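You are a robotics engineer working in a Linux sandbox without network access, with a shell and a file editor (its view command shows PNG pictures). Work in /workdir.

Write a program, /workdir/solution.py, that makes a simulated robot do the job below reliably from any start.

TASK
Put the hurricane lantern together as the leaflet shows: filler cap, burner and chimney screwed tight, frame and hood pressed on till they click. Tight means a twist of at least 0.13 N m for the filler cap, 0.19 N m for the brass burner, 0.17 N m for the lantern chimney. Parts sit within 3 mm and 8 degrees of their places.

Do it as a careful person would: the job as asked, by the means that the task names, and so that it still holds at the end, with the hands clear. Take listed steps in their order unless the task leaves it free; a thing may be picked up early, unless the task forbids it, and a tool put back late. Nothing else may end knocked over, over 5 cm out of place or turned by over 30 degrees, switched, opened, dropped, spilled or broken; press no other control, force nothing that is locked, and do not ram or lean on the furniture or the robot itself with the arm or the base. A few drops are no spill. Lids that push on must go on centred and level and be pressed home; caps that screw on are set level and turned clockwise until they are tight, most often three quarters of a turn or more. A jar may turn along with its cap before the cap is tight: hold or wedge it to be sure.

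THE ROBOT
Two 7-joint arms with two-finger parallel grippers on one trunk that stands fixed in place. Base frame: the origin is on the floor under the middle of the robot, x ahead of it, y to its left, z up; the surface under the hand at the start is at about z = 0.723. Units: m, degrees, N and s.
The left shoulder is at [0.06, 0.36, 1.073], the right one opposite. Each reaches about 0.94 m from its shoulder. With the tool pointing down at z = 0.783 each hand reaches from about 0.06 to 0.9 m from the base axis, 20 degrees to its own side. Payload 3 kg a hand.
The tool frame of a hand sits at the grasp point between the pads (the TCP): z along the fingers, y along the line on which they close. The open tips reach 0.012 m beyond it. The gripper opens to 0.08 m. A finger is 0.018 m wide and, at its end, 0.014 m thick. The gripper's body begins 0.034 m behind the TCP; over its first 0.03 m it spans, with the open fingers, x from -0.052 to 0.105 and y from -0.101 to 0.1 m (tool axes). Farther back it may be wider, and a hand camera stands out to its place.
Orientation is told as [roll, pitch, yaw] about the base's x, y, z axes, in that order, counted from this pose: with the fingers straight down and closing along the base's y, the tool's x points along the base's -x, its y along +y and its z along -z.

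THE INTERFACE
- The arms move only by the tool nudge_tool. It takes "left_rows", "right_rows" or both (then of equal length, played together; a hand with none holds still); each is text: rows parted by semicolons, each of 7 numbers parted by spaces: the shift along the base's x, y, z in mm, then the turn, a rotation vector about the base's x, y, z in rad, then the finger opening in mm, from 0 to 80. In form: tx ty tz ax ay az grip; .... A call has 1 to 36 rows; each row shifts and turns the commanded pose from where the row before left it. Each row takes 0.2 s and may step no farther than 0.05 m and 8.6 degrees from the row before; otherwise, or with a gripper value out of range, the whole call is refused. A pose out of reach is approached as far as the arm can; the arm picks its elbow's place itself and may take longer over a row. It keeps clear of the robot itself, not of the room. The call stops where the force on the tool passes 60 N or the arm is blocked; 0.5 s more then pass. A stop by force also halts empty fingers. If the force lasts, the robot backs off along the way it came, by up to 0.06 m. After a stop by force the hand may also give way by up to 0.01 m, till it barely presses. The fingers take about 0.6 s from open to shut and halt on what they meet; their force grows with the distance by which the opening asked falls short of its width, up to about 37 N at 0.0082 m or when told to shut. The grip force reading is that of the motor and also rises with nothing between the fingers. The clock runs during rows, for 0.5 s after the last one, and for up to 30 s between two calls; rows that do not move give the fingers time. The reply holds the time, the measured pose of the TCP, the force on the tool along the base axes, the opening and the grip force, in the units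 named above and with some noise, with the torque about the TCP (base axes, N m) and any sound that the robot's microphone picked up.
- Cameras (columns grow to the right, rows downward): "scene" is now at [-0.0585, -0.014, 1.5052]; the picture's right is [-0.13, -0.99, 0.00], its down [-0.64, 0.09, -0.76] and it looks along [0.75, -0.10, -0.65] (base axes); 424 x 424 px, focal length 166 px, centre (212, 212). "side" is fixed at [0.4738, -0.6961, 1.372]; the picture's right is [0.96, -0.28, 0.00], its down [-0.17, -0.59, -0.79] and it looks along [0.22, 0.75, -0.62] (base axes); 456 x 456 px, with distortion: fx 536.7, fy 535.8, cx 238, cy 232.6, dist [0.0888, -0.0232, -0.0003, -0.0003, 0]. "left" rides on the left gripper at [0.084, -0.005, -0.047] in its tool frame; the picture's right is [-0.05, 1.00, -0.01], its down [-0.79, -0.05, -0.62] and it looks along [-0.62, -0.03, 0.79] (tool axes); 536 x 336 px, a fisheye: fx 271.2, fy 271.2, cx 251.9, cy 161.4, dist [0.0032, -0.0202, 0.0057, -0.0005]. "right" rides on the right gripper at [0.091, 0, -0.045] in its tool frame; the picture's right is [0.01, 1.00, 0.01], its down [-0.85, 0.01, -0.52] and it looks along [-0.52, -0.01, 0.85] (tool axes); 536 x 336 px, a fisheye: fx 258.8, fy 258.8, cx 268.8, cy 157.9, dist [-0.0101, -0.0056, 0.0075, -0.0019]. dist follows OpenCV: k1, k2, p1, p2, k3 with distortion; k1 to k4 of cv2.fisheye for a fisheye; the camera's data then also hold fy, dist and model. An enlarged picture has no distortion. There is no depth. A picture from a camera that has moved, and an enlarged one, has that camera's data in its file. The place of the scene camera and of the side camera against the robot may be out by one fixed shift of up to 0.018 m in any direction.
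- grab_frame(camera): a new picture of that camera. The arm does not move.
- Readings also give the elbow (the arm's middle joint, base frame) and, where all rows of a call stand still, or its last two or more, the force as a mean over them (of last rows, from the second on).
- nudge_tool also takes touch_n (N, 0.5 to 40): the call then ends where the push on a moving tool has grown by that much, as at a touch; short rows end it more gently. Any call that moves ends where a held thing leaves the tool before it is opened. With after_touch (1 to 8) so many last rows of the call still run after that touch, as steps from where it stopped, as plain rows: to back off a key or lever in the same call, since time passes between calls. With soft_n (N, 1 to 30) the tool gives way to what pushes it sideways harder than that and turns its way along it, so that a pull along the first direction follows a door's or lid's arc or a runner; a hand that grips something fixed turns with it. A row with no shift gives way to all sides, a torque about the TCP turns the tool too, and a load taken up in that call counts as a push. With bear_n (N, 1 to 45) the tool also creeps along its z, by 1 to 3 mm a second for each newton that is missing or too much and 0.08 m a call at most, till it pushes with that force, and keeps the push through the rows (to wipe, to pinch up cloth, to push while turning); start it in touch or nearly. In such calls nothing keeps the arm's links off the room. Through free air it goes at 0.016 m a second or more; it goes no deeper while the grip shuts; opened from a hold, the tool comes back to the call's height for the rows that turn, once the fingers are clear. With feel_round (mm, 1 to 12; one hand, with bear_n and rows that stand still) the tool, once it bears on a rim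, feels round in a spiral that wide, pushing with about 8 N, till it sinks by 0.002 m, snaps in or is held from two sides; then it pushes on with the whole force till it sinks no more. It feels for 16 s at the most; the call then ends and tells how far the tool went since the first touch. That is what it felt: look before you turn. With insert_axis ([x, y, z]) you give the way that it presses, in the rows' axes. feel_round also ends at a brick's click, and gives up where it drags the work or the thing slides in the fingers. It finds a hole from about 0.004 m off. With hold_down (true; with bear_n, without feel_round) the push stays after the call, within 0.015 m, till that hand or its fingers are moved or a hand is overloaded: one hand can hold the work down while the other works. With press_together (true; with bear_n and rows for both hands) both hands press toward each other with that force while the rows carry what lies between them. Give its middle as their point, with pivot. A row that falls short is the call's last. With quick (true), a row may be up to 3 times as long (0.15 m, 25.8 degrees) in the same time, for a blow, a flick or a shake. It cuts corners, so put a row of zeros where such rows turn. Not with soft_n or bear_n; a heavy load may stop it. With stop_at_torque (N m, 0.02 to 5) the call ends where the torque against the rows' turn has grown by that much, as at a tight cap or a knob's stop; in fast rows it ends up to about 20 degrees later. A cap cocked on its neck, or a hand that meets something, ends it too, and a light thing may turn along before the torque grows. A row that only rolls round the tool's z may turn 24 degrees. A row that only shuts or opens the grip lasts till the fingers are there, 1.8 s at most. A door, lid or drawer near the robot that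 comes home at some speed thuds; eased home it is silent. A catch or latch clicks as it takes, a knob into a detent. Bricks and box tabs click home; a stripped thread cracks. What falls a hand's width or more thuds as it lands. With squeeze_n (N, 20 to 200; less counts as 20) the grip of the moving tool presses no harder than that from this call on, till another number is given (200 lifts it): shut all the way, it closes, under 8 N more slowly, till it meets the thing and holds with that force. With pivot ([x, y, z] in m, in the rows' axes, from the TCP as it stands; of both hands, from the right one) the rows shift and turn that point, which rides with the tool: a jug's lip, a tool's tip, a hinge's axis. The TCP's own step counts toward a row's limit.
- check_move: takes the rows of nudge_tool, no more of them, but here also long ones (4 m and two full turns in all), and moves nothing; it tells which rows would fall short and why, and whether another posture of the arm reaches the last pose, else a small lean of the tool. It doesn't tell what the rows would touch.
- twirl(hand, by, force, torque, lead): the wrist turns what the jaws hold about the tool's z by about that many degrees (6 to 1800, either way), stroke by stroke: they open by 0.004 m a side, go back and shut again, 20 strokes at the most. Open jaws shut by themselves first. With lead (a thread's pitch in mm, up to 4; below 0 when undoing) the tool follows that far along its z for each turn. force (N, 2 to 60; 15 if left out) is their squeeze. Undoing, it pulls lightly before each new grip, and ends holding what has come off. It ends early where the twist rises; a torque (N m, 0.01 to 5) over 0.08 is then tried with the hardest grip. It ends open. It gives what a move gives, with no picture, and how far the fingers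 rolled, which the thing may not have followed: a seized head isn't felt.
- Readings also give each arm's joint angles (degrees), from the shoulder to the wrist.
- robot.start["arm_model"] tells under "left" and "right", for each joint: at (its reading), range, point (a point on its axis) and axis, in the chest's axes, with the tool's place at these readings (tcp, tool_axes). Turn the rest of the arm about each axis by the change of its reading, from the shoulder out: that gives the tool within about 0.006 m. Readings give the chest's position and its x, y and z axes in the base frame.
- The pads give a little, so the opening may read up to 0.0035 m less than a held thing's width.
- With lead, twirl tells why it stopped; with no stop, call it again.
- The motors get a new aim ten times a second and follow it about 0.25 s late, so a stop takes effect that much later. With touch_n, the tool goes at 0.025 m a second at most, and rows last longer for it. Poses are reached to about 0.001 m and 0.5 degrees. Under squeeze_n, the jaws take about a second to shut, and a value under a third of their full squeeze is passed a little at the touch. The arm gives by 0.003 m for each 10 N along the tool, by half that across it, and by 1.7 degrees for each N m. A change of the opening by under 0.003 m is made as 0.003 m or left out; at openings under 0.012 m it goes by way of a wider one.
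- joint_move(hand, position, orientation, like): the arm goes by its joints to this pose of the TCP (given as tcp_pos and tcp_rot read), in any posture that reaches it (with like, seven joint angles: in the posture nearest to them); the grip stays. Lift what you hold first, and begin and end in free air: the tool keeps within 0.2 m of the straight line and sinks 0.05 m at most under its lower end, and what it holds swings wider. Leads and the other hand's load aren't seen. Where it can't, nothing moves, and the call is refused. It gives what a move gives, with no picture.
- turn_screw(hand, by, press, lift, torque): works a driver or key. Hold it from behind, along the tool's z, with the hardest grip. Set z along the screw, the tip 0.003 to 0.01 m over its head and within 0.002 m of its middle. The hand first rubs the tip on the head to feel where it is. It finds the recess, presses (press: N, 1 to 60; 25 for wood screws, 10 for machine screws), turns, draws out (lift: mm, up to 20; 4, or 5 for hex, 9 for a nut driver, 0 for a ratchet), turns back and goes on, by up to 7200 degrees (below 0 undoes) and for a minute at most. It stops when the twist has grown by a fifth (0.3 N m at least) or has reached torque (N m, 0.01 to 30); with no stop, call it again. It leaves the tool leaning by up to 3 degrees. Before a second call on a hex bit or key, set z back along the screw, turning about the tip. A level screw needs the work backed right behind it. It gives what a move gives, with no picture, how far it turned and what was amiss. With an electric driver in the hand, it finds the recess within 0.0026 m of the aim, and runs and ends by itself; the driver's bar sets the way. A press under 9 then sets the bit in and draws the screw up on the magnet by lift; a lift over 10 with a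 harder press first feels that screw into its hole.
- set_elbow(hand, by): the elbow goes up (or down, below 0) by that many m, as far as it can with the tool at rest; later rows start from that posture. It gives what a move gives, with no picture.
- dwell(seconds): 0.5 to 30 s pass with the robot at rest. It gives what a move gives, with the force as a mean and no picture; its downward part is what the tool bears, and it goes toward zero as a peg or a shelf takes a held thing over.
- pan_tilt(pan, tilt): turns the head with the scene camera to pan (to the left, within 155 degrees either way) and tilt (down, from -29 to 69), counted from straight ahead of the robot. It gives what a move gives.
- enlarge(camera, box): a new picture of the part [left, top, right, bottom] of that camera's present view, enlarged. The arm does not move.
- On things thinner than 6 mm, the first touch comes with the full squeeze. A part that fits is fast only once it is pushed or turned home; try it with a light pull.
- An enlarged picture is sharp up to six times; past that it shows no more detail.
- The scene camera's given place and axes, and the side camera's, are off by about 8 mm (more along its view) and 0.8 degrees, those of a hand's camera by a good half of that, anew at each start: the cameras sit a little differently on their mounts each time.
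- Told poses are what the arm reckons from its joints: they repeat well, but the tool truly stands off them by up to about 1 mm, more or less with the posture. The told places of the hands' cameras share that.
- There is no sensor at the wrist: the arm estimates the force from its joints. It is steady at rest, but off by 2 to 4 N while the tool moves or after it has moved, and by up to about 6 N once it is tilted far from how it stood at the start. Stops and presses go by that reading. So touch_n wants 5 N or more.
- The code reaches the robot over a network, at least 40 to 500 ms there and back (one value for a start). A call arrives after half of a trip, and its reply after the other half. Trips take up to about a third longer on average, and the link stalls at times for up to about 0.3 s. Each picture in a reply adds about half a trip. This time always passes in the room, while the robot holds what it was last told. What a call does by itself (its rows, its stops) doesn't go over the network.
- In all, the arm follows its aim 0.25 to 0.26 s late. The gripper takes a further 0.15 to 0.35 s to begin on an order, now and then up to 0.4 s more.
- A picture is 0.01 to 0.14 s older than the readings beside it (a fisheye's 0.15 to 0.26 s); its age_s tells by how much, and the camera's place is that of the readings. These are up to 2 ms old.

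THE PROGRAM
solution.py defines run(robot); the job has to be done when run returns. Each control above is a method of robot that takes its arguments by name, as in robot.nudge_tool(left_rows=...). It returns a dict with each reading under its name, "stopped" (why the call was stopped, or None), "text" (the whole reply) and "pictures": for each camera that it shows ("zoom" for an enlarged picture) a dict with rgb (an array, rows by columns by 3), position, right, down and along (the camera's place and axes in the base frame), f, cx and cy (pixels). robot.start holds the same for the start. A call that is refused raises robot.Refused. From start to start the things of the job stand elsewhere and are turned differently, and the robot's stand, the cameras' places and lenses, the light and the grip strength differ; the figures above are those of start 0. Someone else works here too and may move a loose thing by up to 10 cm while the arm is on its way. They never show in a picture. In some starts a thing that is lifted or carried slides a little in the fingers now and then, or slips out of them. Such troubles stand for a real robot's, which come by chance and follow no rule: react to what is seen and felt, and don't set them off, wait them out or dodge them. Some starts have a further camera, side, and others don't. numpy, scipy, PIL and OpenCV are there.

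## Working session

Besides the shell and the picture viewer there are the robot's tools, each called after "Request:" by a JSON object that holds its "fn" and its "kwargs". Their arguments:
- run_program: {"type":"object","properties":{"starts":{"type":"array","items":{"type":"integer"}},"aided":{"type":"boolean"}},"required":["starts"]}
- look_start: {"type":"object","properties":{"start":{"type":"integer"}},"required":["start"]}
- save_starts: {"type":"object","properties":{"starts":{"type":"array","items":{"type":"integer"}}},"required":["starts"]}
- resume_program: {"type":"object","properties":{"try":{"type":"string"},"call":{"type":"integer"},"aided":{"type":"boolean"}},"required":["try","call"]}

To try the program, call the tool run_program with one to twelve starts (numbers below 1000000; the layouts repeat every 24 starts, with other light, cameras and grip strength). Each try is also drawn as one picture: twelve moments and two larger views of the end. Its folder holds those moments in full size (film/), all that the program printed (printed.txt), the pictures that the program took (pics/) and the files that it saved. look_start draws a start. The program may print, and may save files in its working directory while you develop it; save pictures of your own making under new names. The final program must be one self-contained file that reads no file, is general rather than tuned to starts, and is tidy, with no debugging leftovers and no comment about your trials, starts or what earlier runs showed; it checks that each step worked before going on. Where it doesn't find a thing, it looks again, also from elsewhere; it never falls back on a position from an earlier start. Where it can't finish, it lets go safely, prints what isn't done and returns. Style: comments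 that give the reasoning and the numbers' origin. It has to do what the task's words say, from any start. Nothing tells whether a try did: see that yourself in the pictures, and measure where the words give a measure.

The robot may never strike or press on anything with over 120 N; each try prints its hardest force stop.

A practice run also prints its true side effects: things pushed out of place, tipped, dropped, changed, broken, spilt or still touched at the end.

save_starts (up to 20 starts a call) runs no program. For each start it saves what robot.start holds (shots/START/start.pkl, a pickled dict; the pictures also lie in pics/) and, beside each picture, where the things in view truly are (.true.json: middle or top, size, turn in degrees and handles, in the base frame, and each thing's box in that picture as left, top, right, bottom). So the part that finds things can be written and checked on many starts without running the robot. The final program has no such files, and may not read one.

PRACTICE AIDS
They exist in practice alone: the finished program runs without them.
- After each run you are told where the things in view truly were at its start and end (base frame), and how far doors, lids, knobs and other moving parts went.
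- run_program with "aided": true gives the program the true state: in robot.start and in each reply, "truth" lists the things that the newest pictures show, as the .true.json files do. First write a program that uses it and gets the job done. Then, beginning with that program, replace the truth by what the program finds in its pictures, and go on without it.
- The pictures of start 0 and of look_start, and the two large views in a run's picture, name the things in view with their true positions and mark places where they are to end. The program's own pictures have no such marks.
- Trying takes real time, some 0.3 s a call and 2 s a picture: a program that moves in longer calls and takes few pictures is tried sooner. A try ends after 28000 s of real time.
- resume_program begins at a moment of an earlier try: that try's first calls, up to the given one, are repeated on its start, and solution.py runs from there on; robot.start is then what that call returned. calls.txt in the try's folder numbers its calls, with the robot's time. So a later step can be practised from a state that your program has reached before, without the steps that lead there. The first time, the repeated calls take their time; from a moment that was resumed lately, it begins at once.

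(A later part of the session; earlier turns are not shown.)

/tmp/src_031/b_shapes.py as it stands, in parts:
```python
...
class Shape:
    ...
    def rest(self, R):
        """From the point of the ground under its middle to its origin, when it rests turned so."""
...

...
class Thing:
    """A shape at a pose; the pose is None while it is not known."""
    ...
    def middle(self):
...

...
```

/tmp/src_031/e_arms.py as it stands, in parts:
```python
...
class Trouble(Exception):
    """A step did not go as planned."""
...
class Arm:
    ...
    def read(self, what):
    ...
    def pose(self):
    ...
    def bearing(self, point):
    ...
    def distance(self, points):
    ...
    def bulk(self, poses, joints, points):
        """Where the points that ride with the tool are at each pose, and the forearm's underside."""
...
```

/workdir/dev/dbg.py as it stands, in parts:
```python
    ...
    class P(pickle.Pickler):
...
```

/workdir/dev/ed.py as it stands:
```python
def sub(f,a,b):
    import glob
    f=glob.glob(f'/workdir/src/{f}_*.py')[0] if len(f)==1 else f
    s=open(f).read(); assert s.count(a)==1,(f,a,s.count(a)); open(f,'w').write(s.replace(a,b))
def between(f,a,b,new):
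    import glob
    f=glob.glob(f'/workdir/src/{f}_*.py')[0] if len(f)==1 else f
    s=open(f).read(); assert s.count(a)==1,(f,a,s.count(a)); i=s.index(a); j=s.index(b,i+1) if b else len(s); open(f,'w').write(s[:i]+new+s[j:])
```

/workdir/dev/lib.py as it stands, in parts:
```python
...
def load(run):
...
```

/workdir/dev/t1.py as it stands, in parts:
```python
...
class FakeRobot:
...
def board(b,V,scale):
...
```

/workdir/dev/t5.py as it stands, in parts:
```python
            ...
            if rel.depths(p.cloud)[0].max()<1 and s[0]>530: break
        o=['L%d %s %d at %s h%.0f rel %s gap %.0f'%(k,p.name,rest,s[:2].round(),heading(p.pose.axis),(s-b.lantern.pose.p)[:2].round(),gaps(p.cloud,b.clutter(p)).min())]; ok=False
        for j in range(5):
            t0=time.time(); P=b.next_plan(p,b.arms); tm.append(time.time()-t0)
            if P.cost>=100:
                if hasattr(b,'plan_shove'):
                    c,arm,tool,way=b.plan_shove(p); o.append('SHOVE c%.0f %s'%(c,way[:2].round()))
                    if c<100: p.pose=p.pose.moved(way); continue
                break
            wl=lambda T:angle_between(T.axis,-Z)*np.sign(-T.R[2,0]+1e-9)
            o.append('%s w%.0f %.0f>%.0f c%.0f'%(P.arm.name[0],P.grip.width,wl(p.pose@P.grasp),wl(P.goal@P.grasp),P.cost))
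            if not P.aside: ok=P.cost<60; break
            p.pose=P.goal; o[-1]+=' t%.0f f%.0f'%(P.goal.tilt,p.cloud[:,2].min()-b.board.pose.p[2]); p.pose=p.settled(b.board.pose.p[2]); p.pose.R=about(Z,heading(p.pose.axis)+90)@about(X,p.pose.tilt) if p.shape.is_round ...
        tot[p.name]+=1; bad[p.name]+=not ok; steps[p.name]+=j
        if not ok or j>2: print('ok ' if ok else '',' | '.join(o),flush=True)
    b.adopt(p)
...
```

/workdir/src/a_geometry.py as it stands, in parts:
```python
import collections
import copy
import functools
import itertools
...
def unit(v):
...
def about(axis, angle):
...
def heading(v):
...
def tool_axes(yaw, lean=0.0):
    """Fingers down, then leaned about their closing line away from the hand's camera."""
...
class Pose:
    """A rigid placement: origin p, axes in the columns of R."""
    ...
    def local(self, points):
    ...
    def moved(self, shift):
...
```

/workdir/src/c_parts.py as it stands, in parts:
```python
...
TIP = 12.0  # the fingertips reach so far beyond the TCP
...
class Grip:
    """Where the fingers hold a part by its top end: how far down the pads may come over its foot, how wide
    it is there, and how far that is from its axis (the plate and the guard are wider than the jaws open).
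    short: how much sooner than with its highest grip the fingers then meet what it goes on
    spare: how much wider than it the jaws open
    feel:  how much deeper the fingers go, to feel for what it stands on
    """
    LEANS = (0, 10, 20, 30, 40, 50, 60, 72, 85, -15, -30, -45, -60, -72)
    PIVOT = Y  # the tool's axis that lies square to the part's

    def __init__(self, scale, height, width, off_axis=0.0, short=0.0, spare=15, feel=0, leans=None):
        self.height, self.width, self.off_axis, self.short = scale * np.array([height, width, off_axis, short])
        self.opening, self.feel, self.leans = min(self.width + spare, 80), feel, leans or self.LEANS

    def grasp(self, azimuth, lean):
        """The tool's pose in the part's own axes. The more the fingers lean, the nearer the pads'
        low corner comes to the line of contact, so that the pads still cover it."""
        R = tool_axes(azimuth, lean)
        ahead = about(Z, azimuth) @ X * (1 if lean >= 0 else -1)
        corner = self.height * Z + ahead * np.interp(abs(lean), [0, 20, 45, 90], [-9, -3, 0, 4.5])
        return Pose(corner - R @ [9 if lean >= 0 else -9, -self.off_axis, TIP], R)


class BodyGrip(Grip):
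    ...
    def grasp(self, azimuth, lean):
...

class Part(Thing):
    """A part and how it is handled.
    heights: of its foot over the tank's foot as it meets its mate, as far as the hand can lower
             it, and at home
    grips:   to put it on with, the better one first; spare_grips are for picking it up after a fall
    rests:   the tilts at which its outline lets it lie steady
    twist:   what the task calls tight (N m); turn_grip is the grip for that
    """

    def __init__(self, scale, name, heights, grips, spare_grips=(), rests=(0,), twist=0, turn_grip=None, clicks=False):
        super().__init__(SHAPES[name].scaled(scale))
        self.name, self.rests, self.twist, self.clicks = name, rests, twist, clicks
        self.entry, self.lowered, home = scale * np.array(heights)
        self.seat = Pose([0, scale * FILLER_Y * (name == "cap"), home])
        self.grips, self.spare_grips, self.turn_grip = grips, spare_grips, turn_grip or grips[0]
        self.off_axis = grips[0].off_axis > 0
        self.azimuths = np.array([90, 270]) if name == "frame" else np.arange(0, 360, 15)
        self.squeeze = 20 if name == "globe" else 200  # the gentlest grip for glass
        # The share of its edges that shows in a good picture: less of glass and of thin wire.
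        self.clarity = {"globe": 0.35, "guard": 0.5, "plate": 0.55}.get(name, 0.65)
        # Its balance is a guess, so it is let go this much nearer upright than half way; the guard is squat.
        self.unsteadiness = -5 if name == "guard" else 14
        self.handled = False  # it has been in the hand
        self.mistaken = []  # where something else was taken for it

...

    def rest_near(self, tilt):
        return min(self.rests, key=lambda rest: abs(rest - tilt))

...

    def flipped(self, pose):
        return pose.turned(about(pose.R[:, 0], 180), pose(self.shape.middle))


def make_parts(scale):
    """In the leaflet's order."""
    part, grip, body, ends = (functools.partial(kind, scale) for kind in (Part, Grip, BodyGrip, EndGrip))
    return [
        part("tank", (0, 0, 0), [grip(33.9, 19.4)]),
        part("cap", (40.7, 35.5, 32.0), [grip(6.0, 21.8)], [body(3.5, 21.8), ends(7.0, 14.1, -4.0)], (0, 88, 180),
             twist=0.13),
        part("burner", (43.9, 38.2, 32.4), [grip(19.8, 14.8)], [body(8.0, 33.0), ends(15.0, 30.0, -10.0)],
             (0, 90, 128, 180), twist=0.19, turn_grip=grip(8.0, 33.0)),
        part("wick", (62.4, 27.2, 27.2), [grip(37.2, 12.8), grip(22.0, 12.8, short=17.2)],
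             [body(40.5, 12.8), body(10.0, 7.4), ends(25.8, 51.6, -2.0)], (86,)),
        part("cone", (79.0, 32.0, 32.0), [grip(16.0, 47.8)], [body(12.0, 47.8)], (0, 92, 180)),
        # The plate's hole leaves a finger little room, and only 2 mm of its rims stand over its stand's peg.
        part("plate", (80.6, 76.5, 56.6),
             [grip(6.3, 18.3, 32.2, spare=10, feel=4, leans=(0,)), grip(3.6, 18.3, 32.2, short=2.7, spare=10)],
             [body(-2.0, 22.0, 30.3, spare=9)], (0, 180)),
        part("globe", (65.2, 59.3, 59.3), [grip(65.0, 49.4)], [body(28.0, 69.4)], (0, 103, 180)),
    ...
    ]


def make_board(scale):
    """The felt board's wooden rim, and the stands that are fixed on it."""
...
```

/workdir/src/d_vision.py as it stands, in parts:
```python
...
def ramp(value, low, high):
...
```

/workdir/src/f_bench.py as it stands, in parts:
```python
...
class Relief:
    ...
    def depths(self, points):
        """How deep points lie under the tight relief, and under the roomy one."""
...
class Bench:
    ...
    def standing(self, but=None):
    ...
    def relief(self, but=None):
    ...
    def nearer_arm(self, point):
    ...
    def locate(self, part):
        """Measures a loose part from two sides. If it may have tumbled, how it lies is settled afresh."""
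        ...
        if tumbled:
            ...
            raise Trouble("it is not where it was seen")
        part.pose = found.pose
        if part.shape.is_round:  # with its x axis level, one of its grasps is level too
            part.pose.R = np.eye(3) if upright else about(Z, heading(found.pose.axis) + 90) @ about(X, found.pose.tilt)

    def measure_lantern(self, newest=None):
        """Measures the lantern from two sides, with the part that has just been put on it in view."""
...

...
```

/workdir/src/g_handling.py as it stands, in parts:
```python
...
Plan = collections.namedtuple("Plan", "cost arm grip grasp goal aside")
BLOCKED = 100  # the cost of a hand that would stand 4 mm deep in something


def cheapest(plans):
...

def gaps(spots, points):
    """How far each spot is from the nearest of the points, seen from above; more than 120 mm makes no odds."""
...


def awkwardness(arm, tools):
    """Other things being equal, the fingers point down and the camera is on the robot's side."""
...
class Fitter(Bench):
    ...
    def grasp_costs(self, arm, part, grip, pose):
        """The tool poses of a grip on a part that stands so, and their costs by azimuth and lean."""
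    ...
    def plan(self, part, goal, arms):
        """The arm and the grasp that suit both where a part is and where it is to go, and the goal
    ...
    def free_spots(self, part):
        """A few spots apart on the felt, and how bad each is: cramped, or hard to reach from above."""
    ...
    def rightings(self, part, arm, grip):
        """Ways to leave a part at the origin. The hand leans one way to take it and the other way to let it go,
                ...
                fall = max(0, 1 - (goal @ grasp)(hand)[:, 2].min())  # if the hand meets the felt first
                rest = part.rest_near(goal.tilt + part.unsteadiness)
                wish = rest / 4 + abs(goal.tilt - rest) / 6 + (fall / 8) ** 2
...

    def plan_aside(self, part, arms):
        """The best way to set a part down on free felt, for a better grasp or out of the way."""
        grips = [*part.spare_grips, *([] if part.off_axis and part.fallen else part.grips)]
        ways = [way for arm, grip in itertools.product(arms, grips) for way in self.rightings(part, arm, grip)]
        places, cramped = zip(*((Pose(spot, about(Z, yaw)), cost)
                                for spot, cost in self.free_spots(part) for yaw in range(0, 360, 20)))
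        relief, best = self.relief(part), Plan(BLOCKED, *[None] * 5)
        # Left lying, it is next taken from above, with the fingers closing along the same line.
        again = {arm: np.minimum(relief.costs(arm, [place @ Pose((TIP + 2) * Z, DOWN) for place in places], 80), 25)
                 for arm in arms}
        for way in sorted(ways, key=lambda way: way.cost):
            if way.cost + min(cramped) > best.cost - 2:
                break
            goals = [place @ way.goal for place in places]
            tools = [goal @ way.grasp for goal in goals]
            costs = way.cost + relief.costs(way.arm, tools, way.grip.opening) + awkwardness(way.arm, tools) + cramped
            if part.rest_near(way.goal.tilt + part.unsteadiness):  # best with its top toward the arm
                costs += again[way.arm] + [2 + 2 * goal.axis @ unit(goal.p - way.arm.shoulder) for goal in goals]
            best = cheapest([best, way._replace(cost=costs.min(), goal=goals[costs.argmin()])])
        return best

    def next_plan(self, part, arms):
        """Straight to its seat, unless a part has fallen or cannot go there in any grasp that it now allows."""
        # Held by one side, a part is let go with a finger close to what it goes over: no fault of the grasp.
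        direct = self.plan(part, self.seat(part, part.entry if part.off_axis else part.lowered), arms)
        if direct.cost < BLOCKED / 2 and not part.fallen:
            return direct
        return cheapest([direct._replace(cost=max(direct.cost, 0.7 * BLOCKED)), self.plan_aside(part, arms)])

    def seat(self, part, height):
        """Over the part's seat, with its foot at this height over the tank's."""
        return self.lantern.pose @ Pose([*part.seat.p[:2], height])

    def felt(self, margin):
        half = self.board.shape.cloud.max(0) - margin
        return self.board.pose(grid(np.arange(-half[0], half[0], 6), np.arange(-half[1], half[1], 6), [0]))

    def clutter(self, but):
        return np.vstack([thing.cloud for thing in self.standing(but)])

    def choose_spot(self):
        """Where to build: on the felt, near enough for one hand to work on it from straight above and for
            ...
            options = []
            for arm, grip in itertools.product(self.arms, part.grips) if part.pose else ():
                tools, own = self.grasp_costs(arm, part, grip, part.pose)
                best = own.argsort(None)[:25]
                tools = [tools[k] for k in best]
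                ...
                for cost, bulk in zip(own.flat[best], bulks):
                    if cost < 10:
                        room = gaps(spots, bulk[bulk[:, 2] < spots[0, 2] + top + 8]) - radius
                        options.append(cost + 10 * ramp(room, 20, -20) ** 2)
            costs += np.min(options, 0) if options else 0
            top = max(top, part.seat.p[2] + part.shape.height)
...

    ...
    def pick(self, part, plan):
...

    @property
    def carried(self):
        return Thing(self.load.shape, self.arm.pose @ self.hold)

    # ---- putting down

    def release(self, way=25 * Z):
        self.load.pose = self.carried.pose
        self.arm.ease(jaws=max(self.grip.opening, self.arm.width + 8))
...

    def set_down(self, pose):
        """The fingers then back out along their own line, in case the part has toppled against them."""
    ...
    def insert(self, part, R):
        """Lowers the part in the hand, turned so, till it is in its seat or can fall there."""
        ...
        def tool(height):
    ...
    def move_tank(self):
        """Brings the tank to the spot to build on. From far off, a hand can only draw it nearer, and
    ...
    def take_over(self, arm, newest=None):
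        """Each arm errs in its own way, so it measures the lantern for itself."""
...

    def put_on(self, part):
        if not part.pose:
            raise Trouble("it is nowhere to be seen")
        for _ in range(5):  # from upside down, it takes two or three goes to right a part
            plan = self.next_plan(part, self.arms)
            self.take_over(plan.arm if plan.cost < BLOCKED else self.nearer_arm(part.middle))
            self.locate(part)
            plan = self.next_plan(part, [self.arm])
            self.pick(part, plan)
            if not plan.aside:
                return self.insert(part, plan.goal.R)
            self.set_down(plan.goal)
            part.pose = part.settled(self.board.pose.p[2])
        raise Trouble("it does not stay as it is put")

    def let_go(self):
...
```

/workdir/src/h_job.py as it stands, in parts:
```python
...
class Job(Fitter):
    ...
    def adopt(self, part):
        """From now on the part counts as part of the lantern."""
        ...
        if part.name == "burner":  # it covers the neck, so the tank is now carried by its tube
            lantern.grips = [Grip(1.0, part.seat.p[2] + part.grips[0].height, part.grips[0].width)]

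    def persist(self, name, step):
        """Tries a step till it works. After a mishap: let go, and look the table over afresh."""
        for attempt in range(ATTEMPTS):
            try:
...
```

```bash
cd /workdir && python3 - <<'EOF'
import sys; sys.path.insert(0,'dev')
from ed import *
sub('g','''    def seat(self, part, height):''','''    def plan_shove(self, part):
        """How shut fingers can push a part 45 mm nearer to the robot or into the open: cost, arm, tool pose, way."""
        cloud, plans = part.cloud, []
        low, high = cloud[:, 2].min(), cloud[:, 2].max()
        level = max(low + 5, high - 40)  # of the fingertips: low, but with the palm over the part
        before, after, clutter = self.relief(), self.relief(part), self.clutter(part)
        for arm, way in itertools.product(self.arms, [about(Z, turn) @ X for turn in range(0, 360, 20)]):
            end = part.middle + 45 * way
            wish = 10 * max(0, after.depths(np.linspace(cloud + 8 * way, cloud + 55 * way, 6))[0].max() - 2)
            wish += abs(arm.distance(end) - 680) / 10 + 20 * ramp(gaps(cloud + 45 * way, clutter).min(), 60, 0)
            behind = ((part.middle - cloud) @ way).max() + 18
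            tip = np.r_[(part.middle - behind * way)[:2], level]
            tools = [Pose(tip - TIP * R[:, 2], R) for lean in (0, 15, 30) for turn in (0, -45, 45, -90, 90)
                     for R in [tool_axes(arm.bearing(tip), lean) @ about(Z, turn)]]
            costs = before.costs(arm, tools, 0) + after.costs(arm, [tool.moved(54 * way) for tool in tools], 0)
            costs += wish + 10 * np.array(awkwardness(arm, tools))
            plans.append((costs.min(), arm, tools[costs.argmin()], 54 * way))
        return min(plans, key=lambda plan: plan[0])

    def seat(self, part, height):''')
EOF
cd dev; (timeout 570 python3 t5.py 6 24 27 33 > /tmp/a.txt 2>&1 &); timeout 570 python3 t5.py 6 25 30 40; sleep 15; cat /tmp/a.txt
```

```text
 L25 wick 86 at [838.  36.] h-87 rel [97. 31.] gap 35 | SHOVE c837 [-9. 53.]
 L25 cone 92 at [861. -65.] h-80 rel [120. -69.] gap 32 | SHOVE c1371 [ 51. -18.]
 L25 guard 90 at [764. -86.] h-102 rel [ 23. -91.] gap 3 | r w3 23>-72 c70
 L25 chimney 90 at [912. 224.] h86 rel [171. 220.] gap 71 | SHOVE c580 [27. 47.]
 L25 chimney 90 at [772. 114.] h0 rel [ 31. 110.] gap 31 | SHOVE c181 [51. 18.]
 L30 wick 86 at [821.  95.] h100 rel [72. 22.] gap 12 | SHOVE c610 [ 27. -47.]
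 L30 guard 90 at [808. -51.] h34 rel [  59. -124.] gap 39 | SHOVE c777 [ 41. -35.]
 L30 guard 90 at [835.  24.] h64 rel [ 86. -49.] gap 3 | SHOVE c968 [ 9. 53.]
 L30 chimney 90 at [892.  63.] h130 rel [143. -10.] gap 64 | SHOVE cinf [54.  0.]
 L40 cone 92 at [810.  60.] h72 rel [ 93. -32.] gap 5 | SHOVE c842 [41. 35.]
 L40 globe 103 at [828.  48.] h-78 rel [111. -44.] gap 13 | SHOVE c39 [41. 35.] | SHOVE c710 [ -9. -53.]
 L40 guard 90 at [ 905. -116.] h-177 rel [ 188. -208.] gap 120 | r w3 33>-60 c70
 L40 guard 90 at [ 909. -165.] h-151 rel [ 192. -257.] gap 111 | r w3 33>-60 c70
{'cap': (0, 18, 1.4), 'burner': (0, 18, 1.2), 'wick': (2, 18, 0.5), 'cone': (2, 18, 1.3), 'plate': (0, 18, 1.0), 'globe': (1, 18, 1.2), 'guard': (5, 18, 0.8), 'frame': (0, 18, 0.1), 'chimney': (3, 18, 1.3), 'hood': (0, 18, 1.2)} time mean 0.7 max 2.0
ok  L24 cap 180 at [563. 161.] h58 rel [-139.  147.] gap 109 | r w21 -50>30 c32 t100 f-0 | r w21 -12>-10 c27 t90 f-0 | r w21 -18>40 c20 t30 f25 | r w21 0>0 c0
ok  L24 cap 180 at [597.  60.] h22 rel [-105.   46.] gap 45 | r w21 -50>30 c32 t100 f-0 | r w21 -12>-10 c27 t90 f-0 | r w21 -18>40 c20 t30 f25 | r w21 0>0 c0
ok  L24 cap 180 at [538. -21.] h148 rel [-164.  -35.] gap 7 | r w21 -50>30 c32 t100 f-0 | r w21 -12>-10 c27 t90 f-0 | r w21 -18>40 c20 t30 f25 | r w21 0>0 c0
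ok  L24 burner 180 at [826. -24.] h30 rel [124. -38.] gap 56 | r w32 30>-15 c40 t135 f-0 | l w32 -40>0 c30 t90 f0 | r w32 18>-55 c8 t25 f0 | l w14 0>0 c0
 L24 wick 86 at [891. 121.] h-175 rel [189. 107.] gap 50 | l w13 -26>60 c82
 L24 wick 86 at [787.  24.] h-105 rel [85. 10.] gap 16 | SHOVE c357 [-27. -47.]
 L24 wick 86 at [819. -39.] h-135 rel [118. -53.] gap 59 | r w13 14>-72 c70
 L24 globe 103 at [ 926. -164.] h85 rel [ 224. -178.] gap 84 | SHOVE cinf [54.  0.]
 L27 cone 92 at [686.  -9.] h139 rel [-37. -81.] gap 8 | SHOVE c431 [51. 18.]
 L27 guard 90 at [ 860. -125.] h-171 rel [ 137. -197.] gap 61 | r w3 33>-60 c70
 L27 guard 90 at [ 962. -196.] h60 rel [ 239. -268.] gap 120 | SHOVE cinf [54.  0.]
 L27 guard 90 at [884.  39.] h116 rel [161. -33.] gap 62 | SHOVE c899 [51. 18.]
 L27 frame 74 at [848. 130.] h66 rel [125.  58.] gap 4 | SHOVE c36 [ 51. -18.] | SHOVE c554 [  9. -53.]
ok  L27 hood 128 at [674. 151.] h-159 rel [-48.  79.] gap 5 | SHOVE c25 [27. 47.] | l w54 -24>-20 c34 t130 f-0 | l w54 28>-60 c9 t40 f1 | l w19 0>0 c0
ok  L33 burner 180 at [777.  40.] h-16 rel [ 87. -27.] gap 17 | l w32 10>-40 c37 t130 f0 | l w32 8>-30 c26 t90 f0 | l w14 -18>45 c10 t27 f12 | l w14 0>0 c0
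 L33 wick 86 at [787.  42.] h-54 rel [ 97. -25.] gap 22 | l w12 14>15 c26 t85 f0 | l w7 -4>-5 c23 t85 f0 | l w7 -4>-5 c23 t85 f0 | l w7 -4>-5 c23 t85 f0 | l w7 -4>-5 c23 t85 f0
 L33 wick 86 at [774. 101.] h31 rel [84. 33.] gap 7 | l w12 -1>0 c25 t85 f0 | l w7 -4>-5 c23 t85 f0 | l w7 -4>-5 c23 t85 f0 | l w7 -4>-5 c23 t85 f0 | l w7 -4>-5 c23 t85 f0
 L33 wick 86 at [817. 142.] h13 rel [127.  75.] gap 11 | l w7 4>5 c25 t85 f0 | l w7 -4>-5 c23 t85 f0 | l w7 -4>-5 c23 t85 f0 | l w7 -4>-5 c23 t85 f0 | l w7 -4>-5 c23 t85 f0
 L33 wick 86 at [829.  44.] h30 rel [139. -24.] gap 51 | l w7 -24>-25 c49 t85 f2 | l w50 4>5 c23 t85 f2 | l w7 -4>-5 c23 t85 f0 | l w7 -4>-5 c23 t85 f0 | l w7 -4>-5 c23 t85 f0
```

```bash
cd /workdir && python3 - <<'EOF'
import sys; sys.path.insert(0,'dev')
from ed import *
between('g','    def plan_shove','    def seat(self, part, height):','''    def plan_shove(self, part):
        """How shut fingers can push a part nearer to the robot or into the open: cost, arm, tool pose and way."""
        cloud, plans = part.cloud, []
        low, high = cloud[:, 2].min(), cloud[:, 2].max()
        before, after, clutter = self.relief(), self.relief(part), self.clutter(part)
        for arm, way in itertools.product(self.arms, [about(Z, turn) @ X for turn in range(0, 360, 20)]):
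            end = part.middle + 40 * way
            if after.depths(np.linspace(cloud + 8 * way, cloud + 50 * way, 6))[0].max() > 3 or arm.distance(end) > 950:
                continue
            wish = abs(arm.distance(end) - 680) / 10 + 10 * ramp(gaps(cloud + 40 * way, clutter).min(), 60, 0)
            rear = part.middle - ((part.middle - cloud) @ way).max() * way
            tips = [np.r_[(rear - gap * way)[:2], max(low + 7, high - depth)] for gap in (18, 30) for depth in (20, 38)]
            tools = [Pose(tip - TIP * R[:, 2], R) for lean in (0, 15, 30, 45) for turn in range(0, 360, 45)
                     for R in [tool_axes(arm.bearing(rear), lean) @ about(Z, turn)] for tip in tips]
            costs = before.costs(arm, tools, 0) + after.costs(arm, [tool.moved(55 * way) for tool in tools], 0)
            costs += wish + 5 * np.array(awkwardness(arm, tools))
            plans.append((costs.min(), arm, tools[costs.argmin()], 55 * way))
        return min(plans, key=lambda plan: plan[0], default=(BLOCKED, None, None, None))

''')
EOF
cd dev; sed -i "s/o.append('SHOVE c%.0f %s'%(c,way\[:2\].round()))/o.append('SHOVE c%.0f %s'%(c,way is not None and way[:2].round()))/; s/if P.cost>=100:/if P.cost>=70:/" t5.py; (timeout 570 python3 t5.py 6 24 27 > /tmp/a.txt 2>&1 &); timeout 570 python3 t5.py 6 25 30 40;  cat /tmp/a.txt | grep -v "^ok.* 180 at"
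```

```text
 L25 wick 86 at [838.  36.] h-87 rel [97. 31.] gap 35 | SHOVE c61 [-10. -54.] | SHOVE c836 [42. 35.]
 L25 cone 92 at [861. -65.] h-80 rel [120. -69.] gap 32 | SHOVE c548 [ 28. -48.]
 L25 chimney 90 at [912. 224.] h86 rel [171. 220.] gap 71 | SHOVE c22 [10. 54.] | SHOVE c24 [10. 54.] | SHOVE c27 [28. 48.] | SHOVE cinf [55.  0.]
ok  L25 chimney 90 at [772. 114.] h0 rel [ 31. 110.] gap 31 | SHOVE c11 [-42.  35.] | l w45 25>20 c25 t90 f0 | l w45 30>-60 c2 t0 f0 | l w45 0>0 c0
 L30 wick 86 at [821.  95.] h100 rel [72. 22.] gap 12 | SHOVE c313 [ 10. -54.]
 L30 guard 90 at [808. -51.] h34 rel [  59. -124.] gap 39 | SHOVE c20 [ 52. -19.] | SHOVE c22 [-27.  48.] | SHOVE c24 [ 52. -19.] | SHOVE c27 [10. 54.] | SHOVE c1001 [55.  0.]
 L30 guard 90 at [ 851. -101.] h42 rel [ 102. -174.] gap 74 | SHOVE c17 [-42.  35.] | SHOVE c19 [ 52. -19.] | SHOVE c20 [-27.  48.] | SHOVE c23 [ 52. -19.] | SHOVE c26 [-10.  54.]
 L30 guard 90 at [835.  24.] h64 rel [ 86. -49.] gap 3 | SHOVE c218 [28. 48.]
 L30 chimney 90 at [892.  63.] h130 rel [143. -10.] gap 64 | SHOVE c1554 [-10. -54.]
 L40 globe 103 at [828.  48.] h-78 rel [111. -44.] gap 13 | SHOVE c22 [52. 19.] | SHOVE c23 [-10. -54.] | SHOVE c28 [28. 48.] | SHOVE c28 [-10. -54.] | SHOVE c33 [ 52. -19.]
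 L40 guard 90 at [ 905. -116.] h-177 rel [ 188. -208.] gap 120 | SHOVE c24 [ 10. -54.] | SHOVE c24 [ 28. -48.] | SHOVE c28 [ 28. -48.] | SHOVE c36 [ 42. -35.] | SHOVE cinf [-10.  54.]
 L40 guard 90 at [ 909. -165.] h-151 rel [ 192. -257.] gap 111 | SHOVE c23 [ 28. -48.] | SHOVE c27 [ 10. -54.] | SHOVE c28 [ 42. -35.] | SHOVE cinf [10. 54.]
{'cap': (0, 18, 1.4), 'burner': (0, 18, 1.2), 'wick': (2, 18, 0.6), 'cone': (1, 18, 1.4), 'plate': (0, 18, 1.0), 'globe': (1, 18, 1.4), 'guard': (5, 18, 1.6), 'frame': (0, 18, 0.1), 'chimney': (2, 18, 1.6), 'hood': (0, 18, 1.2)} time mean 0.8 max 2.7grep: (standard input): binary file matches
```

```bash
cd /workdir && pkill -f t5.py; python3 - <<'EOF'
import sys; sys.path.insert(0,'dev')
from ed import *
s=open('src/g_handling.py').read(); open('dev/shove_unused.txt','w').write(s[s.index('    def plan_shove'):s.index('    def seat(self')])
between('g','    def plan_shove','    def seat(self, part, height):','''    def obstacle(self, part):
        """The nearest thing that can be carried off and without which a hand could get at the part."""
        things = [thing for thing in self.standing(part) if thing is not self.stands and thing.grips]
        for thing in sorted(things, key=lambda thing: gaps(part.middle[None], thing.cloud)[0])[:3]:
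            with absent(thing):
                if self.plan_aside(part, self.arms).cost < HARD:
                    return thing

''')
sub('g','''def gaps(spots''','''@contextlib.contextmanager
def absent(thing):
    pose, thing.pose = thing.pose, None
    yield
    thing.pose = pose


def gaps(spots''')
sub('a','import copy\n','import contextlib\nimport copy\n')
sub('g','''BLOCKED = 100  # the cost of a hand that would stand 4 mm deep in something
''','''BLOCKED = 100  # the cost of a hand that would stand 4 mm deep in something
HARD = 70  # more than the longest way to right a part costs
''')
sub('g','0.7 * BLOCKED','HARD')
sub('g','''            for arm, grip in itertools.product(self.arms, part.grips) if part.pose else ():
                tools, own = self.grasp_costs(arm, part, grip, part.pose)
''','''            for arm, grip in itertools.product(self.arms, part.usable_grips) if part.pose else ():
                with absent(self.lantern):
                    tools, own = self.grasp_costs(arm, part, grip, part.pose)
''')
sub('g','''                    if cost < 10:
                        room = gaps(spots, bulk[bulk[:, 2] < spots[0, 2] + top + 8]) - radius
                        options.append(cost + 10 * ramp(room, 20, -20) ** 2)
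''','''                    if cost < min(own.min() + 10, HARD):
                        room = gaps(spots, bulk[bulk[:, 2] < spots[0, 2] + top + 8]) - radius
                        options.append(cost + (40 if part.handled else 10) * ramp(room, 20, -20) ** 2)
''')
sub('g','''        grips = [*part.spare_grips, *([] if part.off_axis and part.fallen else part.grips)]
        ways = [way for arm, grip in itertools.product(arms, grips) for way in self.rightings(part, arm, grip)]
''','''        ways = [way for arm in arms for grip in part.usable_grips for way in self.rightings(part, arm, grip)]
''')
sub('c','''    def rest_near(''','''    @property
    def usable_grips(self):
        """From above, no finger gets into a ring that has fallen on its side."""
        if self.pose.tilt < 40:
            return self.grips
        return [*self.spare_grips, *([] if self.off_axis else self.grips)]

    def rest_near(''')
sub('c','''    part, grip, body, ends = (functools.partial(kind, scale) for kind in (Part, Grip, BodyGrip, EndGrip))
''','''    part, grip = (functools.partial(kind, scale) for kind in (Part, Grip))
    body, ends = (functools.partial(kind, scale, spare=9) for kind in (BodyGrip, EndGrip))
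''')
sub('c','body(-2.0, 22.0, 30.3, spare=9)','body(-2.0, 22.0, 30.3)')
sub('h','''part.grips[0].width)]

''','''part.grips[0].width)]
        if part.name == "cone":
            lantern.grips = []

''')
between('/workdir/dev/t5.py',"                if hasattr(b,'plan_shove')","            wl=lambda",'''                Q=b.obstacle(p)
                if Q:
                    if Q is b.lantern: sp=b.choose_spot(); P=b.plan(Q,sp,b.arms)
                    else: P=b.plan_aside(Q,b.arms)
                    o.append('MOVE %s c%.0f %s'%(Q.name,P.cost,P.goal and (P.goal.p-Q.pose.p)[:2].round()))
                    if P.cost<100: undo.append((Q,Q.pose)); Q.pose=P.goal; continue
                if P.cost>=100: break
''')
sub('/workdir/dev/t5.py',"        tot[p.name]+=1;","        for Q,ps in undo[::-1]: Q.pose=ps\n        tot[p.name]+=1;")
sub('/workdir/dev/t5.py',"; ok=False","; ok=False; undo=[]")
sub('/workdir/dev/t5.py',"if not ok or j>2:","if not ok or undo:")
EOF
cd dev; rm /tmp/a.txt; (timeout 570 python3 t5.py 6 24 27 33 > /tmp/a.txt 2>&1 &); timeout 570 python3 t5.py 6 25 30 40; sleep 3; cat /tmp/a.txt | cut -c1-230
```

```text
 L25 wick 86 at [841.  28.] h-87 rel [95. 36.] gap 33
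 L25 cone 92 at [864. -72.] h-80 rel [118. -64.] gap 31
 L25 chimney 90 at [924. 137.] h-136 rel [177. 145.] gap 120
 L25 chimney 90 at [923. 113.] h159 rel [176. 121.] gap 120
ok  L30 wick 86 at [821.  95.] h100 rel [72. 22.] gap 12 | MOVE tank c1 [   7. -108.] | l w13 14>-72 c20
 L30 guard 90 at [808. -51.] h34 rel [  59. -124.] gap 39
ok  L30 guard 90 at [ 851. -101.] h42 rel [ 102. -174.] gap 74 | MOVE frame c43 [ 77. -40.] | r w47 -45>55 c14 t35 f1 | l w3 0>0 c0
 L30 guard 90 at [835.  24.] h64 rel [ 86. -49.] gap 3
 L30 chimney 90 at [892.  63.] h130 rel [143. -10.] gap 64
ok  L40 cone 92 at [810.  60.] h72 rel [ 93. -32.] gap 5 | MOVE tank c0 [-42. -59.] | l w50 35>-60 c2 t0 f-0 | l w50 0>0 c0
 L40 globe 103 at [828.  48.] h-78 rel [111. -44.] gap 13
 L40 guard 90 at [ 905. -116.] h-177 rel [ 188. -208.] gap 120 | r w3 33>-60 c70
 L40 guard 90 at [ 909. -165.] h-151 rel [ 192. -257.] gap 111 | r w3 33>-60 c70
{'cap': (0, 18, 1.5), 'burner': (0, 18, 1.2), 'wick': (1, 18, 0.6), 'cone': (1, 18, 1.3), 'plate': (0, 18, 1.0), 'globe': (1, 18, 1.1), 'guard': (4, 18, 0.8), 'frame': (0, 18, 0.2), 'chimney': (3, 18, 1.2), 'hood': (0, 18, 1.3)} time mean 0.8 max 2.7
ok  L24 burner 90 at [673.  24.] h12 rel [-62.  55.] gap 10 | MOVE tank c0 [ 11. -13.] | l w32 10>-55 c8 t25 f0 | l w14 10>10 c0
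 L24 wick 86 at [939.  11.] h63 rel [204.  42.] gap 120
 L24 wick 86 at [863.  84.] h-5 rel [128. 115.] gap 41 | MOVE cone c0 [-76.  23.] | l w7 -24>-10 c54 t100 f0 | l w7 -4>-5 c28 t85 f0 | l w7 -4>-5 c28 t85 f0 | l w7 -4>-5 c28 t85 f0
 L24 wick 86 at [940.  91.] h-81 rel [205. 122.] gap 93
 L24 wick 86 at [817. -30.] h-113 rel [82.  1.] gap 12 | MOVE tank c0 [-11.  13.] | MOVE tank c0 [0. 0.] | MOVE tank c0 [0. 0.] | MOVE tank c0 [0. 0.] | MOVE tank c0 [0. 0.]
ok  L24 cone 92 at [747.  59.] h154 rel [12. 89.] gap 4 | MOVE tank c0 [ 22. -32.] | l w47 32>-60 c3 t0 f0 | r w47 0>0 c1
 L24 guard 90 at [834.  21.] h-61 rel [99. 51.] gap 18
ok  L27 cone 92 at [687. -10.] h139 rel [-42. -76.] gap 6 | MOVE tank c0 [-49.  41.] | l w47 20>-65 c9 t7 f-0 | l w47 0>0 c0
 L27 guard 90 at [832. -10.] h180 rel [103. -76.] gap 30 | r w3 52>-60 c70
 L27 chimney 90 at [773. 151.] h-37 rel [44. 85.] gap 14
 L27 chimney 90 at [755. 149.] h-41 rel [26. 82.] gap 5
ok  L33 burner 90 at [628.  14.] h-17 rel [-62. -53.] gap 9 | MOVE tank c0 [ 31. -40.] | r w32 10>-55 c8 t25 f0 | l w14 0>0 c0
 L33 wick 86 at [787.  42.] h-54 rel [ 97. -25.] gap 22 | l w12 14>15 c26 t85 f0 | l w7 -4>-5 c23 t85 f0 | l w7 -4>-5 c23 t85 f0 | l w7 -4>-5 c23 t85 f0 | l w7 -4>-5 c23 t85 f0
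 L33 wick 86 at [774. 101.] h31 rel [84. 33.] gap 7 | l w12 -1>0 c25 t85 f0 | l w7 -4>-5 c23 t85 f0 | l w7 -4>-5 c23 t85 f0 | l w7 -4>-5 c23 t85 f0 | l w7 -4>-5 c23 t85 f0
 L33 wick 86 at [817. 142.] h13 rel [127.  75.] gap 11 | l w7 4>5 c25 t85 f0 | l w7 -4>-5 c23 t85 f0 | l w7 -4>-5 c23 t85 f0 | l w7 -4>-5 c23 t85 f0 | l w7 -4>-5 c23 t85 f0
```

```bash
cd /workdir/dev && cat > t12.py <<'EOF'
from lib import *
from t1 import FakeRobot
k=int(sys.argv[1]); name=sys.argv[2]
f=pickle.load(open(f'found_{k}.pkl','rb')); b=Job(FakeRobot(k)); b.lantern,*b.loose=make_parts(f['scale']); b.lantern.pose=Pose(*f['tank'])
rim,st=make_board(f['scale']); b.board=Thing(rim,Pose(*f['board'])); b.stands=Thing(st,b.board.pose)
for p in b.loose: p.pose=Pose(*f['parts'][p.name])
b.lantern.pose=b.choose_spot()
while b.loose[0].name!=name: b.adopt(b.loose[0])
p=b.loose[0]; print(b.lantern.pose.p,{q.name:q.middle[:2].round() for q in b.loose})
R=about(Z,120)@about(X,86); p.pose=Pose(np.r_[817,142,b.board.pose.p[2]]+p.shape.rest(R),R)
P=b.plan_aside(p,b.arms); print(P.goal.p,heading(P.goal.axis))
for s,c in b.free_spots(p):
    o=[]
    for h in range(0,360,30):
        R=about(Z,h+90)@about(X,86); p.pose=Pose(s+p.shape.rest(R),R); o.append(b.plan(p,b.seat(p,p.lowered),b.arms).cost)
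    print(s[:2].round(),round(c),np.round(o))
EOF
python3 t12.py 33 wick; timeout 500 python3 t4.py $(seq 24 47) | cut -c1-220
```

```text
[689.94  67.78 722.96] {'wick': array([766.,  98.]), 'cone': array([872., 130.]), 'plate': array([829., 255.]), 'globe': array([ 809., -172.]), 'guard': array([ 783., -290.]), 'frame': array([ 597., -234.]), 'chimney': array([633., -86.]), 'hood': array([566., 139.])}
[764.76 187.98 726.29] 180.0
[740. 188.] 1 [ 23.  22.  22.  21.  21.  21.  55.  21. 179.  82. 329. 421.]
[730. -95.] 1 [ 57. 481. 198.  22.  81.  21.  21.  22. 328.  56. 296. 529.]
[ 714. -184.] 4 [760. 307. 476. 201.  22.  22.  82.  22. 166.  82. 395. 290.]
[694. -42.] 6 [ 23. 203.  56. 317. 117. 131. 195.  21.  23.  24.  56.  23.]
[ 697. -272.] 7 [224. 292. 256. 115.  22.  83.  25.  26.  27. 147. 210. 211.]
[782. 141.] 8 [759. 199.  96.  21.  65. 198.  88. 115.  56. 544. 768. 759.]
24 spot [741. -31.] d [785, 756] gap 28 3s | plate l g0 l0 c0.8+0.0 10s
25 spot [741.   4.] d [768, 772] gap 18 3s | plate l g0 l0 c0.8+0.0 10s
26 spot [689.  -7.] d [728, 721] gap 29 2s | plate l g0 l0 c0.7+0.0 7s
27 spot [729.  66.] d [731, 793] gap 23 2s | plate l g0 l0 c0.9+0.0 7s
28 spot [694.   5.] d [727, 732] gap 20 2s | wick l g0 l10 c2.4+0.5 | plate l g0 l0 c0.5+0.0 7s
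29 spot [753.  94.] d [742, 829] gap 20 3s | plate l g0 l0 c0.6+0.0 8s
30 spot [749.  73.] d [746, 814] gap 21 3s | plate l g0 l0 c0.8+0.0 9s
31 spot [719. 141.] d [694, 828] gap 25 3s | plate l g0 l0 c0.8+0.0 9s
32 spot [694.  80.] d [694, 772] gap 43 3s | plate l g0 l0 c0.7+0.0 8s
33 spot [689.  62.] d [696, 757] gap 15 3s | plate l g0 l0 c0.5+0.0 8s
34 spot [716.  54.] d [724, 776] gap 39 3s | plate l g0 l0 c0.6+0.0 | frame r g0 l-72 c2.1+2.0 8s
35 spot [725. 166.] d [692, 848] gap 22 3s | plate l g0 l0 c0.4+0.0 | frame r g0 l72 c1.3+2.7 8s
36 spot [728. 167.] d [696, 852] gap 24 3s | plate l g0 l0 c0.2+0.0 8s
37 spot [762. 169.] d [728, 879] gap 27 3s | wick l g1 l-72 c21.1+44.0 | plate l g0 l0 c0.8+0.0 9s
38 spot [760.  82.] d [753, 828] gap 23 3s | plate l g0 l0 c0.5+0.0 | frame r g0 l60 c3.0+0.0 8s
39 spot [698. 149.] d [673, 816] gap 43 3s | plate l g0 l0 c0.7+0.0 9s
40 spot [717.  92.] d [710, 797] gap 27 3s | plate l g0 l0 c0.6+0.0 9s
41 spot [741. 160.] d [710, 857] gap 20 3s | plate l g0 l0 c0.8+0.0 | frame r g0 l72 c0.3+2.9 9s
42 spot [702.  71.] d [704, 773] gap 26 3s | plate l g0 l0 c0.8+0.0 9s
43 spot [711. 240.] d [662, 885] gap 24 3s | plate l g0 l0 c0.8+0.0 8s
44 spot [738.  70.] d [737, 803] gap 30 3s | plate l g0 l0 c0.7+0.0 9s
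45 spot [742.  57.] d [746, 799] gap 17 3s | plate l g0 l0 c0.3+0.0 10s
46 spot [682. 159.] d [654, 811] gap 23 3s | plate l g0 l0 c1.3+0.0 9s
47 spot [730. 156.] d [700, 846] gap 26 3s | plate l g0 l0 c0.8+0.0 9s
```

```bash
cd /workdir && grep -n "wick" /tmp/src_031/*.py | cut -c1-220; python3 - <<'EOF'
import sys; sys.path.insert(0,'dev')
from ed import *
sub('c','''    feel:  how much deeper the fingers go, to feel for what it stands on
''','''    feel:  how much deeper the fingers go, to feel for what it stands on
    shy:   how much less far across it they come, to keep off what it lies on
''')
sub('c','spare=15, feel=0, leans=None):','spare=15, feel=0, shy=0, leans=None):')
sub('c','self.opening, self.feel, self.leans = min(self.width + spare, 80), feel, leans or self.LEANS','self.opening, self.feel, self.shy, self.leans = min(self.width + spare, 80), feel, shy, leans or self.LEANS')
sub('c','ahead * np.interp(abs(lean), [0, 20, 45, 90], [-9, -3, 0, 4.5])','ahead * (np.interp(abs(lean), [0, 20, 45, 90], [-9, -3, 0, 4.5]) - self.shy)')
sub('c','''        part("wick", (62.4, 27.2, 27.2), [grip(37.2, 12.8), grip(22.0, 12.8, short=17.2)],
''','''        part("wick", (62.4, 27.2, 27.2),
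             [grip(37.2, 12.8), grip(27.0, 12.8, short=6.0, spare=9, shy=6.5, leans=(45, 55, -45, -55)),
              grip(22.0, 12.8, short=17.2)],
''')
EOF
cd dev; python3 t12.py 33 wick; python3 t4.py 37
```

```text
/tmp/src_031/c_parts.py:30:    "wick": Shape([
/tmp/src_031/c_parts.py:98:        Part("wick", scale, (62.4, 27.2, 27.2), (37.2, 12.8, 0), low_grip=22.0),
[689.94  67.78 722.96] {'wick': array([766.,  98.]), 'cone': array([872., 130.]), 'plate': array([829., 255.]), 'globe': array([ 809., -172.]), 'guard': array([ 783., -290.]), 'frame': array([ 597., -234.]), 'chimney': array([633., -86.]), 'hood': array([566., 139.])}
[764.76 187.98 726.29] 180.0
[740. 188.] 1 [ 23.  22.  22.  12.  21.  12.  63.  12. 187.  82. 337. 421.]
[730. -95.] 1 [ 65. 489. 126.  12.  12.  12.  13.  12. 328.  64. 304. 537.]
[ 714. -184.] 4 [760. 307. 476. 126.  12.  12.  13.  22. 166.  62. 403. 298.]
[694. -42.] 6 [ 23. 203.  64. 157. 125. 139. 140.  21.  12.  13.  12.  14.]
[ 697. -272.] 7 [224. 300. 220.  12.  12.  13.  16.  21.  16. 130. 135. 211.]
[782. 141.] 8 [759. 199.  96.  12.  73. 198.  88. 123.  64. 546. 768. 759.]
37 spot [762. 169.] d [728, 879] gap 27 3s | wick l g1 l55 c19.8+142.1 | plate l g0 l0 c0.8+0.0 9s
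```

```bash
cd /workdir && python3 - <<'EOF'
import sys; sys.path.insert(0,'dev')
from ed import *
between('g','    def plan_aside(','    def obstacle','''    def plan_aside(self, part, arms):
        """The best way to set a part down on free felt, for a better grasp or out of the way."""
        ways = [way for arm in arms for grip in part.usable_grips for way in self.rightings(part, arm, grip)]
        places, cramped = zip(*((Pose(spot, about(Z, yaw)), cost)
                                for spot, cost in self.free_spots(part) for yaw in range(0, 360, 20)))
        relief, best = self.relief(part), Plan(BLOCKED, *[None] * 5)
        for way in sorted(ways, key=lambda way: way.cost):
            if way.cost + min(cramped) > best.cost - 2:
                break
            goals = [place @ way.goal for place in places]
            tools = [goal @ way.grasp for goal in goals]
            costs = way.cost + relief.costs(way.arm, tools, way.grip.opening) + awkwardness(way.arm, tools) + cramped
            for k in costs.argsort()[:12]:
                if costs[k] < best.cost - 2:
                    best = cheapest([best, way._replace(cost=costs[k] + self.sequel(part, goals[k]), goal=goals[k])])
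        return best

    def sequel(self, part, goal):
        """How much worse than usual the next grasp will be, if a part is let go there."""
        with supposing(part, part.settled(goal, self.board.pose.p[2])):
            if part.fallen:
                cost = min(self.grasp_costs(arm, part, grip, part.pose)[1].min()
                           for arm in self.arms for grip in part.spare_grips[:1])
            else:
                cost = self.plan_direct(part, self.arms).cost
        return np.clip(cost - 15, 0, 30)

    def plan_direct(self, part, arms):
        """Held by one side, a part is let go with a finger close to what it goes over: no fault of the grasp."""
        return self.plan(part, self.seat(part, part.entry if part.off_axis else part.lowered), arms)

    def next_plan(self, part, arms):
        """Straight to its seat, unless a part has fallen or cannot go there in any grasp that it now allows."""
        direct = self.plan_direct(part, arms)
        if direct.cost < BLOCKED / 2 and not part.fallen:
            return direct
        return cheapest([direct._replace(cost=max(direct.cost, HARD)), self.plan_aside(part, arms)])

''')
between('g','def absent(','def gaps','''def supposing(thing, pose):
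    """For planning: as if a thing stood at that pose, or (None) were not there."""
    thing.pose, pose = pose, thing.pose
    yield
    thing.pose = pose


''')
sub('g','absent(thing)','supposing(thing, None)')
sub('g','absent(self.lantern)','supposing(self.lantern, None)')
between('c','    def rest_near','    def flipped','''    def rest_from(self, tilt):
        """The rest that it topples to. Its balance is a guess, so this errs toward the worse; but the guard is squat."""
        return min(self.rests, key=lambda rest: abs(rest - tilt - (-5 if self.name == "guard" else 14)))

    def settled(self, pose, ground):
        R = about(unit(np.cross(Z, pose.axis)), self.rest_from(pose.tilt) - pose.tilt) @ pose.R
        settled = Pose([*pose(self.shape.middle)[:2], ground] + self.shape.rest(R), R)
        return levelled(settled) if self.shape.is_round else settled

''')
between('c','        # Its balance is a guess, so it is let go','        self.handled = False','')
sub('g','part.rest_near(goal.tilt + part.unsteadiness)','part.rest_from(goal.tilt)')
sub('c','class Part(Thing):','''def levelled(pose):
    """A round part's pose with its x axis level, so that one of its grasps is level too."""
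    return Pose(pose.p, about(Z, heading(pose.axis) + 90) @ about(X, pose.tilt) if pose.tilt > 0.1 else np.eye(3))


class Part(Thing):''')
between('f','        part.pose = found.pose\n        if part.shape.is_round','    def measure_lantern','''        part.pose = levelled(found.pose) if part.shape.is_round else found.pose

''')
sub('g','''            own = self.grasp_costs''' if 0 else '''    def put_on(self, part):
        if not part.pose:
            raise Trouble("it is nowhere to be seen")
        for _ in range(5):  # from upside down, it takes two or three goes to right a part
            plan = self.next_plan(part, self.arms)
            self.take_over(plan.arm if plan.cost < BLOCKED else self.nearer_arm(part.middle))
            self.locate(part)
            plan = self.next_plan(part, [self.arm])
            self.pick(part, plan)
            if not plan.aside:
                return self.insert(part, plan.goal.R)
            self.set_down(plan.goal)
            part.pose = part.settled(self.board.pose.p[2])
        raise Trouble("it does not stay as it is put")
''','''    def size_up(self, part, planner):
        """A plan that rests on a close look by the arm that is to carry it out."""
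        plan = planner(part, self.arms)
        self.take_over(plan.arm if plan.cost < BLOCKED else self.nearer_arm(part.middle))
        self.locate(part)
        return planner(part, [self.arm])

    def put_aside(self, part, plan):
        self.pick(part, plan)
        self.set_down(plan.goal)
        part.pose = part.settled(plan.goal, self.board.pose.p[2])

    def clear_away(self, thing):
        if thing is self.lantern:
            self.spot = None
            self.move_tank()
        else:
            self.put_aside(thing, self.size_up(thing, self.plan_aside))

    def put_on(self, part):
        if not part.pose:
            raise Trouble("it is nowhere to be seen")
        for other in self.loose[:0:-1]:  # whatever has fallen on the lantern comes off first
            if other.pose and np.hypot(*self.lantern.pose.local(other.middle)[:2]) < self.lantern.shape.radius:
                self.clear_away(other)
        for _ in range(6):  # from upside down, it takes two or three goes to right a part
            plan = self.size_up(part, self.next_plan)
            if plan.cost >= HARD:
                if self.next_plan(part, self.arms).cost < HARD:  # the other arm's turn
                    continue
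                if obstacle := self.obstacle(part):
                    self.clear_away(obstacle)
                    continue
            if not plan.aside:
                self.pick(part, plan)
                return self.insert(part, plan.goal.R)
            self.put_aside(part, plan)
        raise Trouble("it cannot be got into a good grasp")
''')
sub('g','''                    if cost < min(own.min() + 10, HARD):
                        room = gaps(spots, bulk[bulk[:, 2] < spots[0, 2] + top + 8]) - radius
                        options.append(cost + (40 if part.handled else 10) * ramp(room, 20, -20) ** 2)
''','''                    if cost < min(own.min() + 10, HARD):
                        room = gaps(spots, bulk[bulk[:, 2] < spots[0, 2] + top + 8]) - radius
                        options.append(cost + 10 * ramp(room, 20, -20) ** 2 + 20 * part.handled * (room < 12))
''')
sub('/workdir/dev/t5.py',"p.pose=p.settled(b.board.pose.p[2]); p.pose.R=about(Z,heading(p.pose.axis)+90)@about(X,p.pose.tilt) if p.shape.is_round else p.pose.R","p.pose=p.settled(p.pose,b.board.pose.p[2])")
EOF
python3 --version; cd dev; rm /tmp/a.txt; (timeout 570 python3 t5.py 6 24 27 33 > /tmp/a.txt 2>&1 &); timeout 570 python3 t5.py 6 26 31 41; sleep 3; cat /tmp/a.txt | cut -c1-230 | grep -v ^ok
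```

```text
Python 3.13.15Traceback (most recent call last):
  File "/workdir/dev/t5.py", line 25, in <module>
    Q=b.obstacle(p)
  File "/workdir/src/g_handling.py", line 136, in obstacle
    if self.plan_aside(part, self.arms).cost < HARD:
       ~~~~~~~~~~~~~~~^^^^^^^^^^^^^^^^^
  File "/workdir/src/g_handling.py", line 107, in plan_aside
    best = cheapest([best, way._replace(cost=costs[k] + self.sequel(part, goals[k]), goal=goals[k])])
                                                        ~~~~~~~~~~~^^^^^^^^^^^^^^^^
  File "/workdir/src/g_handling.py", line 117, in sequel
    cost = self.plan_direct(part, self.arms).cost
           ~~~~~~~~~~~~~~~~^^^^^^^^^^^^^^^^^
  File "/workdir/src/g_handling.py", line 122, in plan_direct
    return self.plan(part, self.seat(part, part.entry if part.off_axis else part.lowered), arms)
                           ~~~~~~~~~^^^^^^^^^^^^^^^^^^^^^^^^^^^^^^^^^^^^^^^^^^^^^^^^^^^^^
  File "/workdir/src/g_handling.py", line 141, in seat
    return self.lantern.pose @ Pose([*part.seat.p[:2], height])
           ~~~~~~~~~~~~~~~~~~^~~~~~~~~~~~~~~~~~~~~~~~~~~~~~~~~~
TypeError: unsupported operand type(s) for @: 'NoneType' and 'Pose'
```

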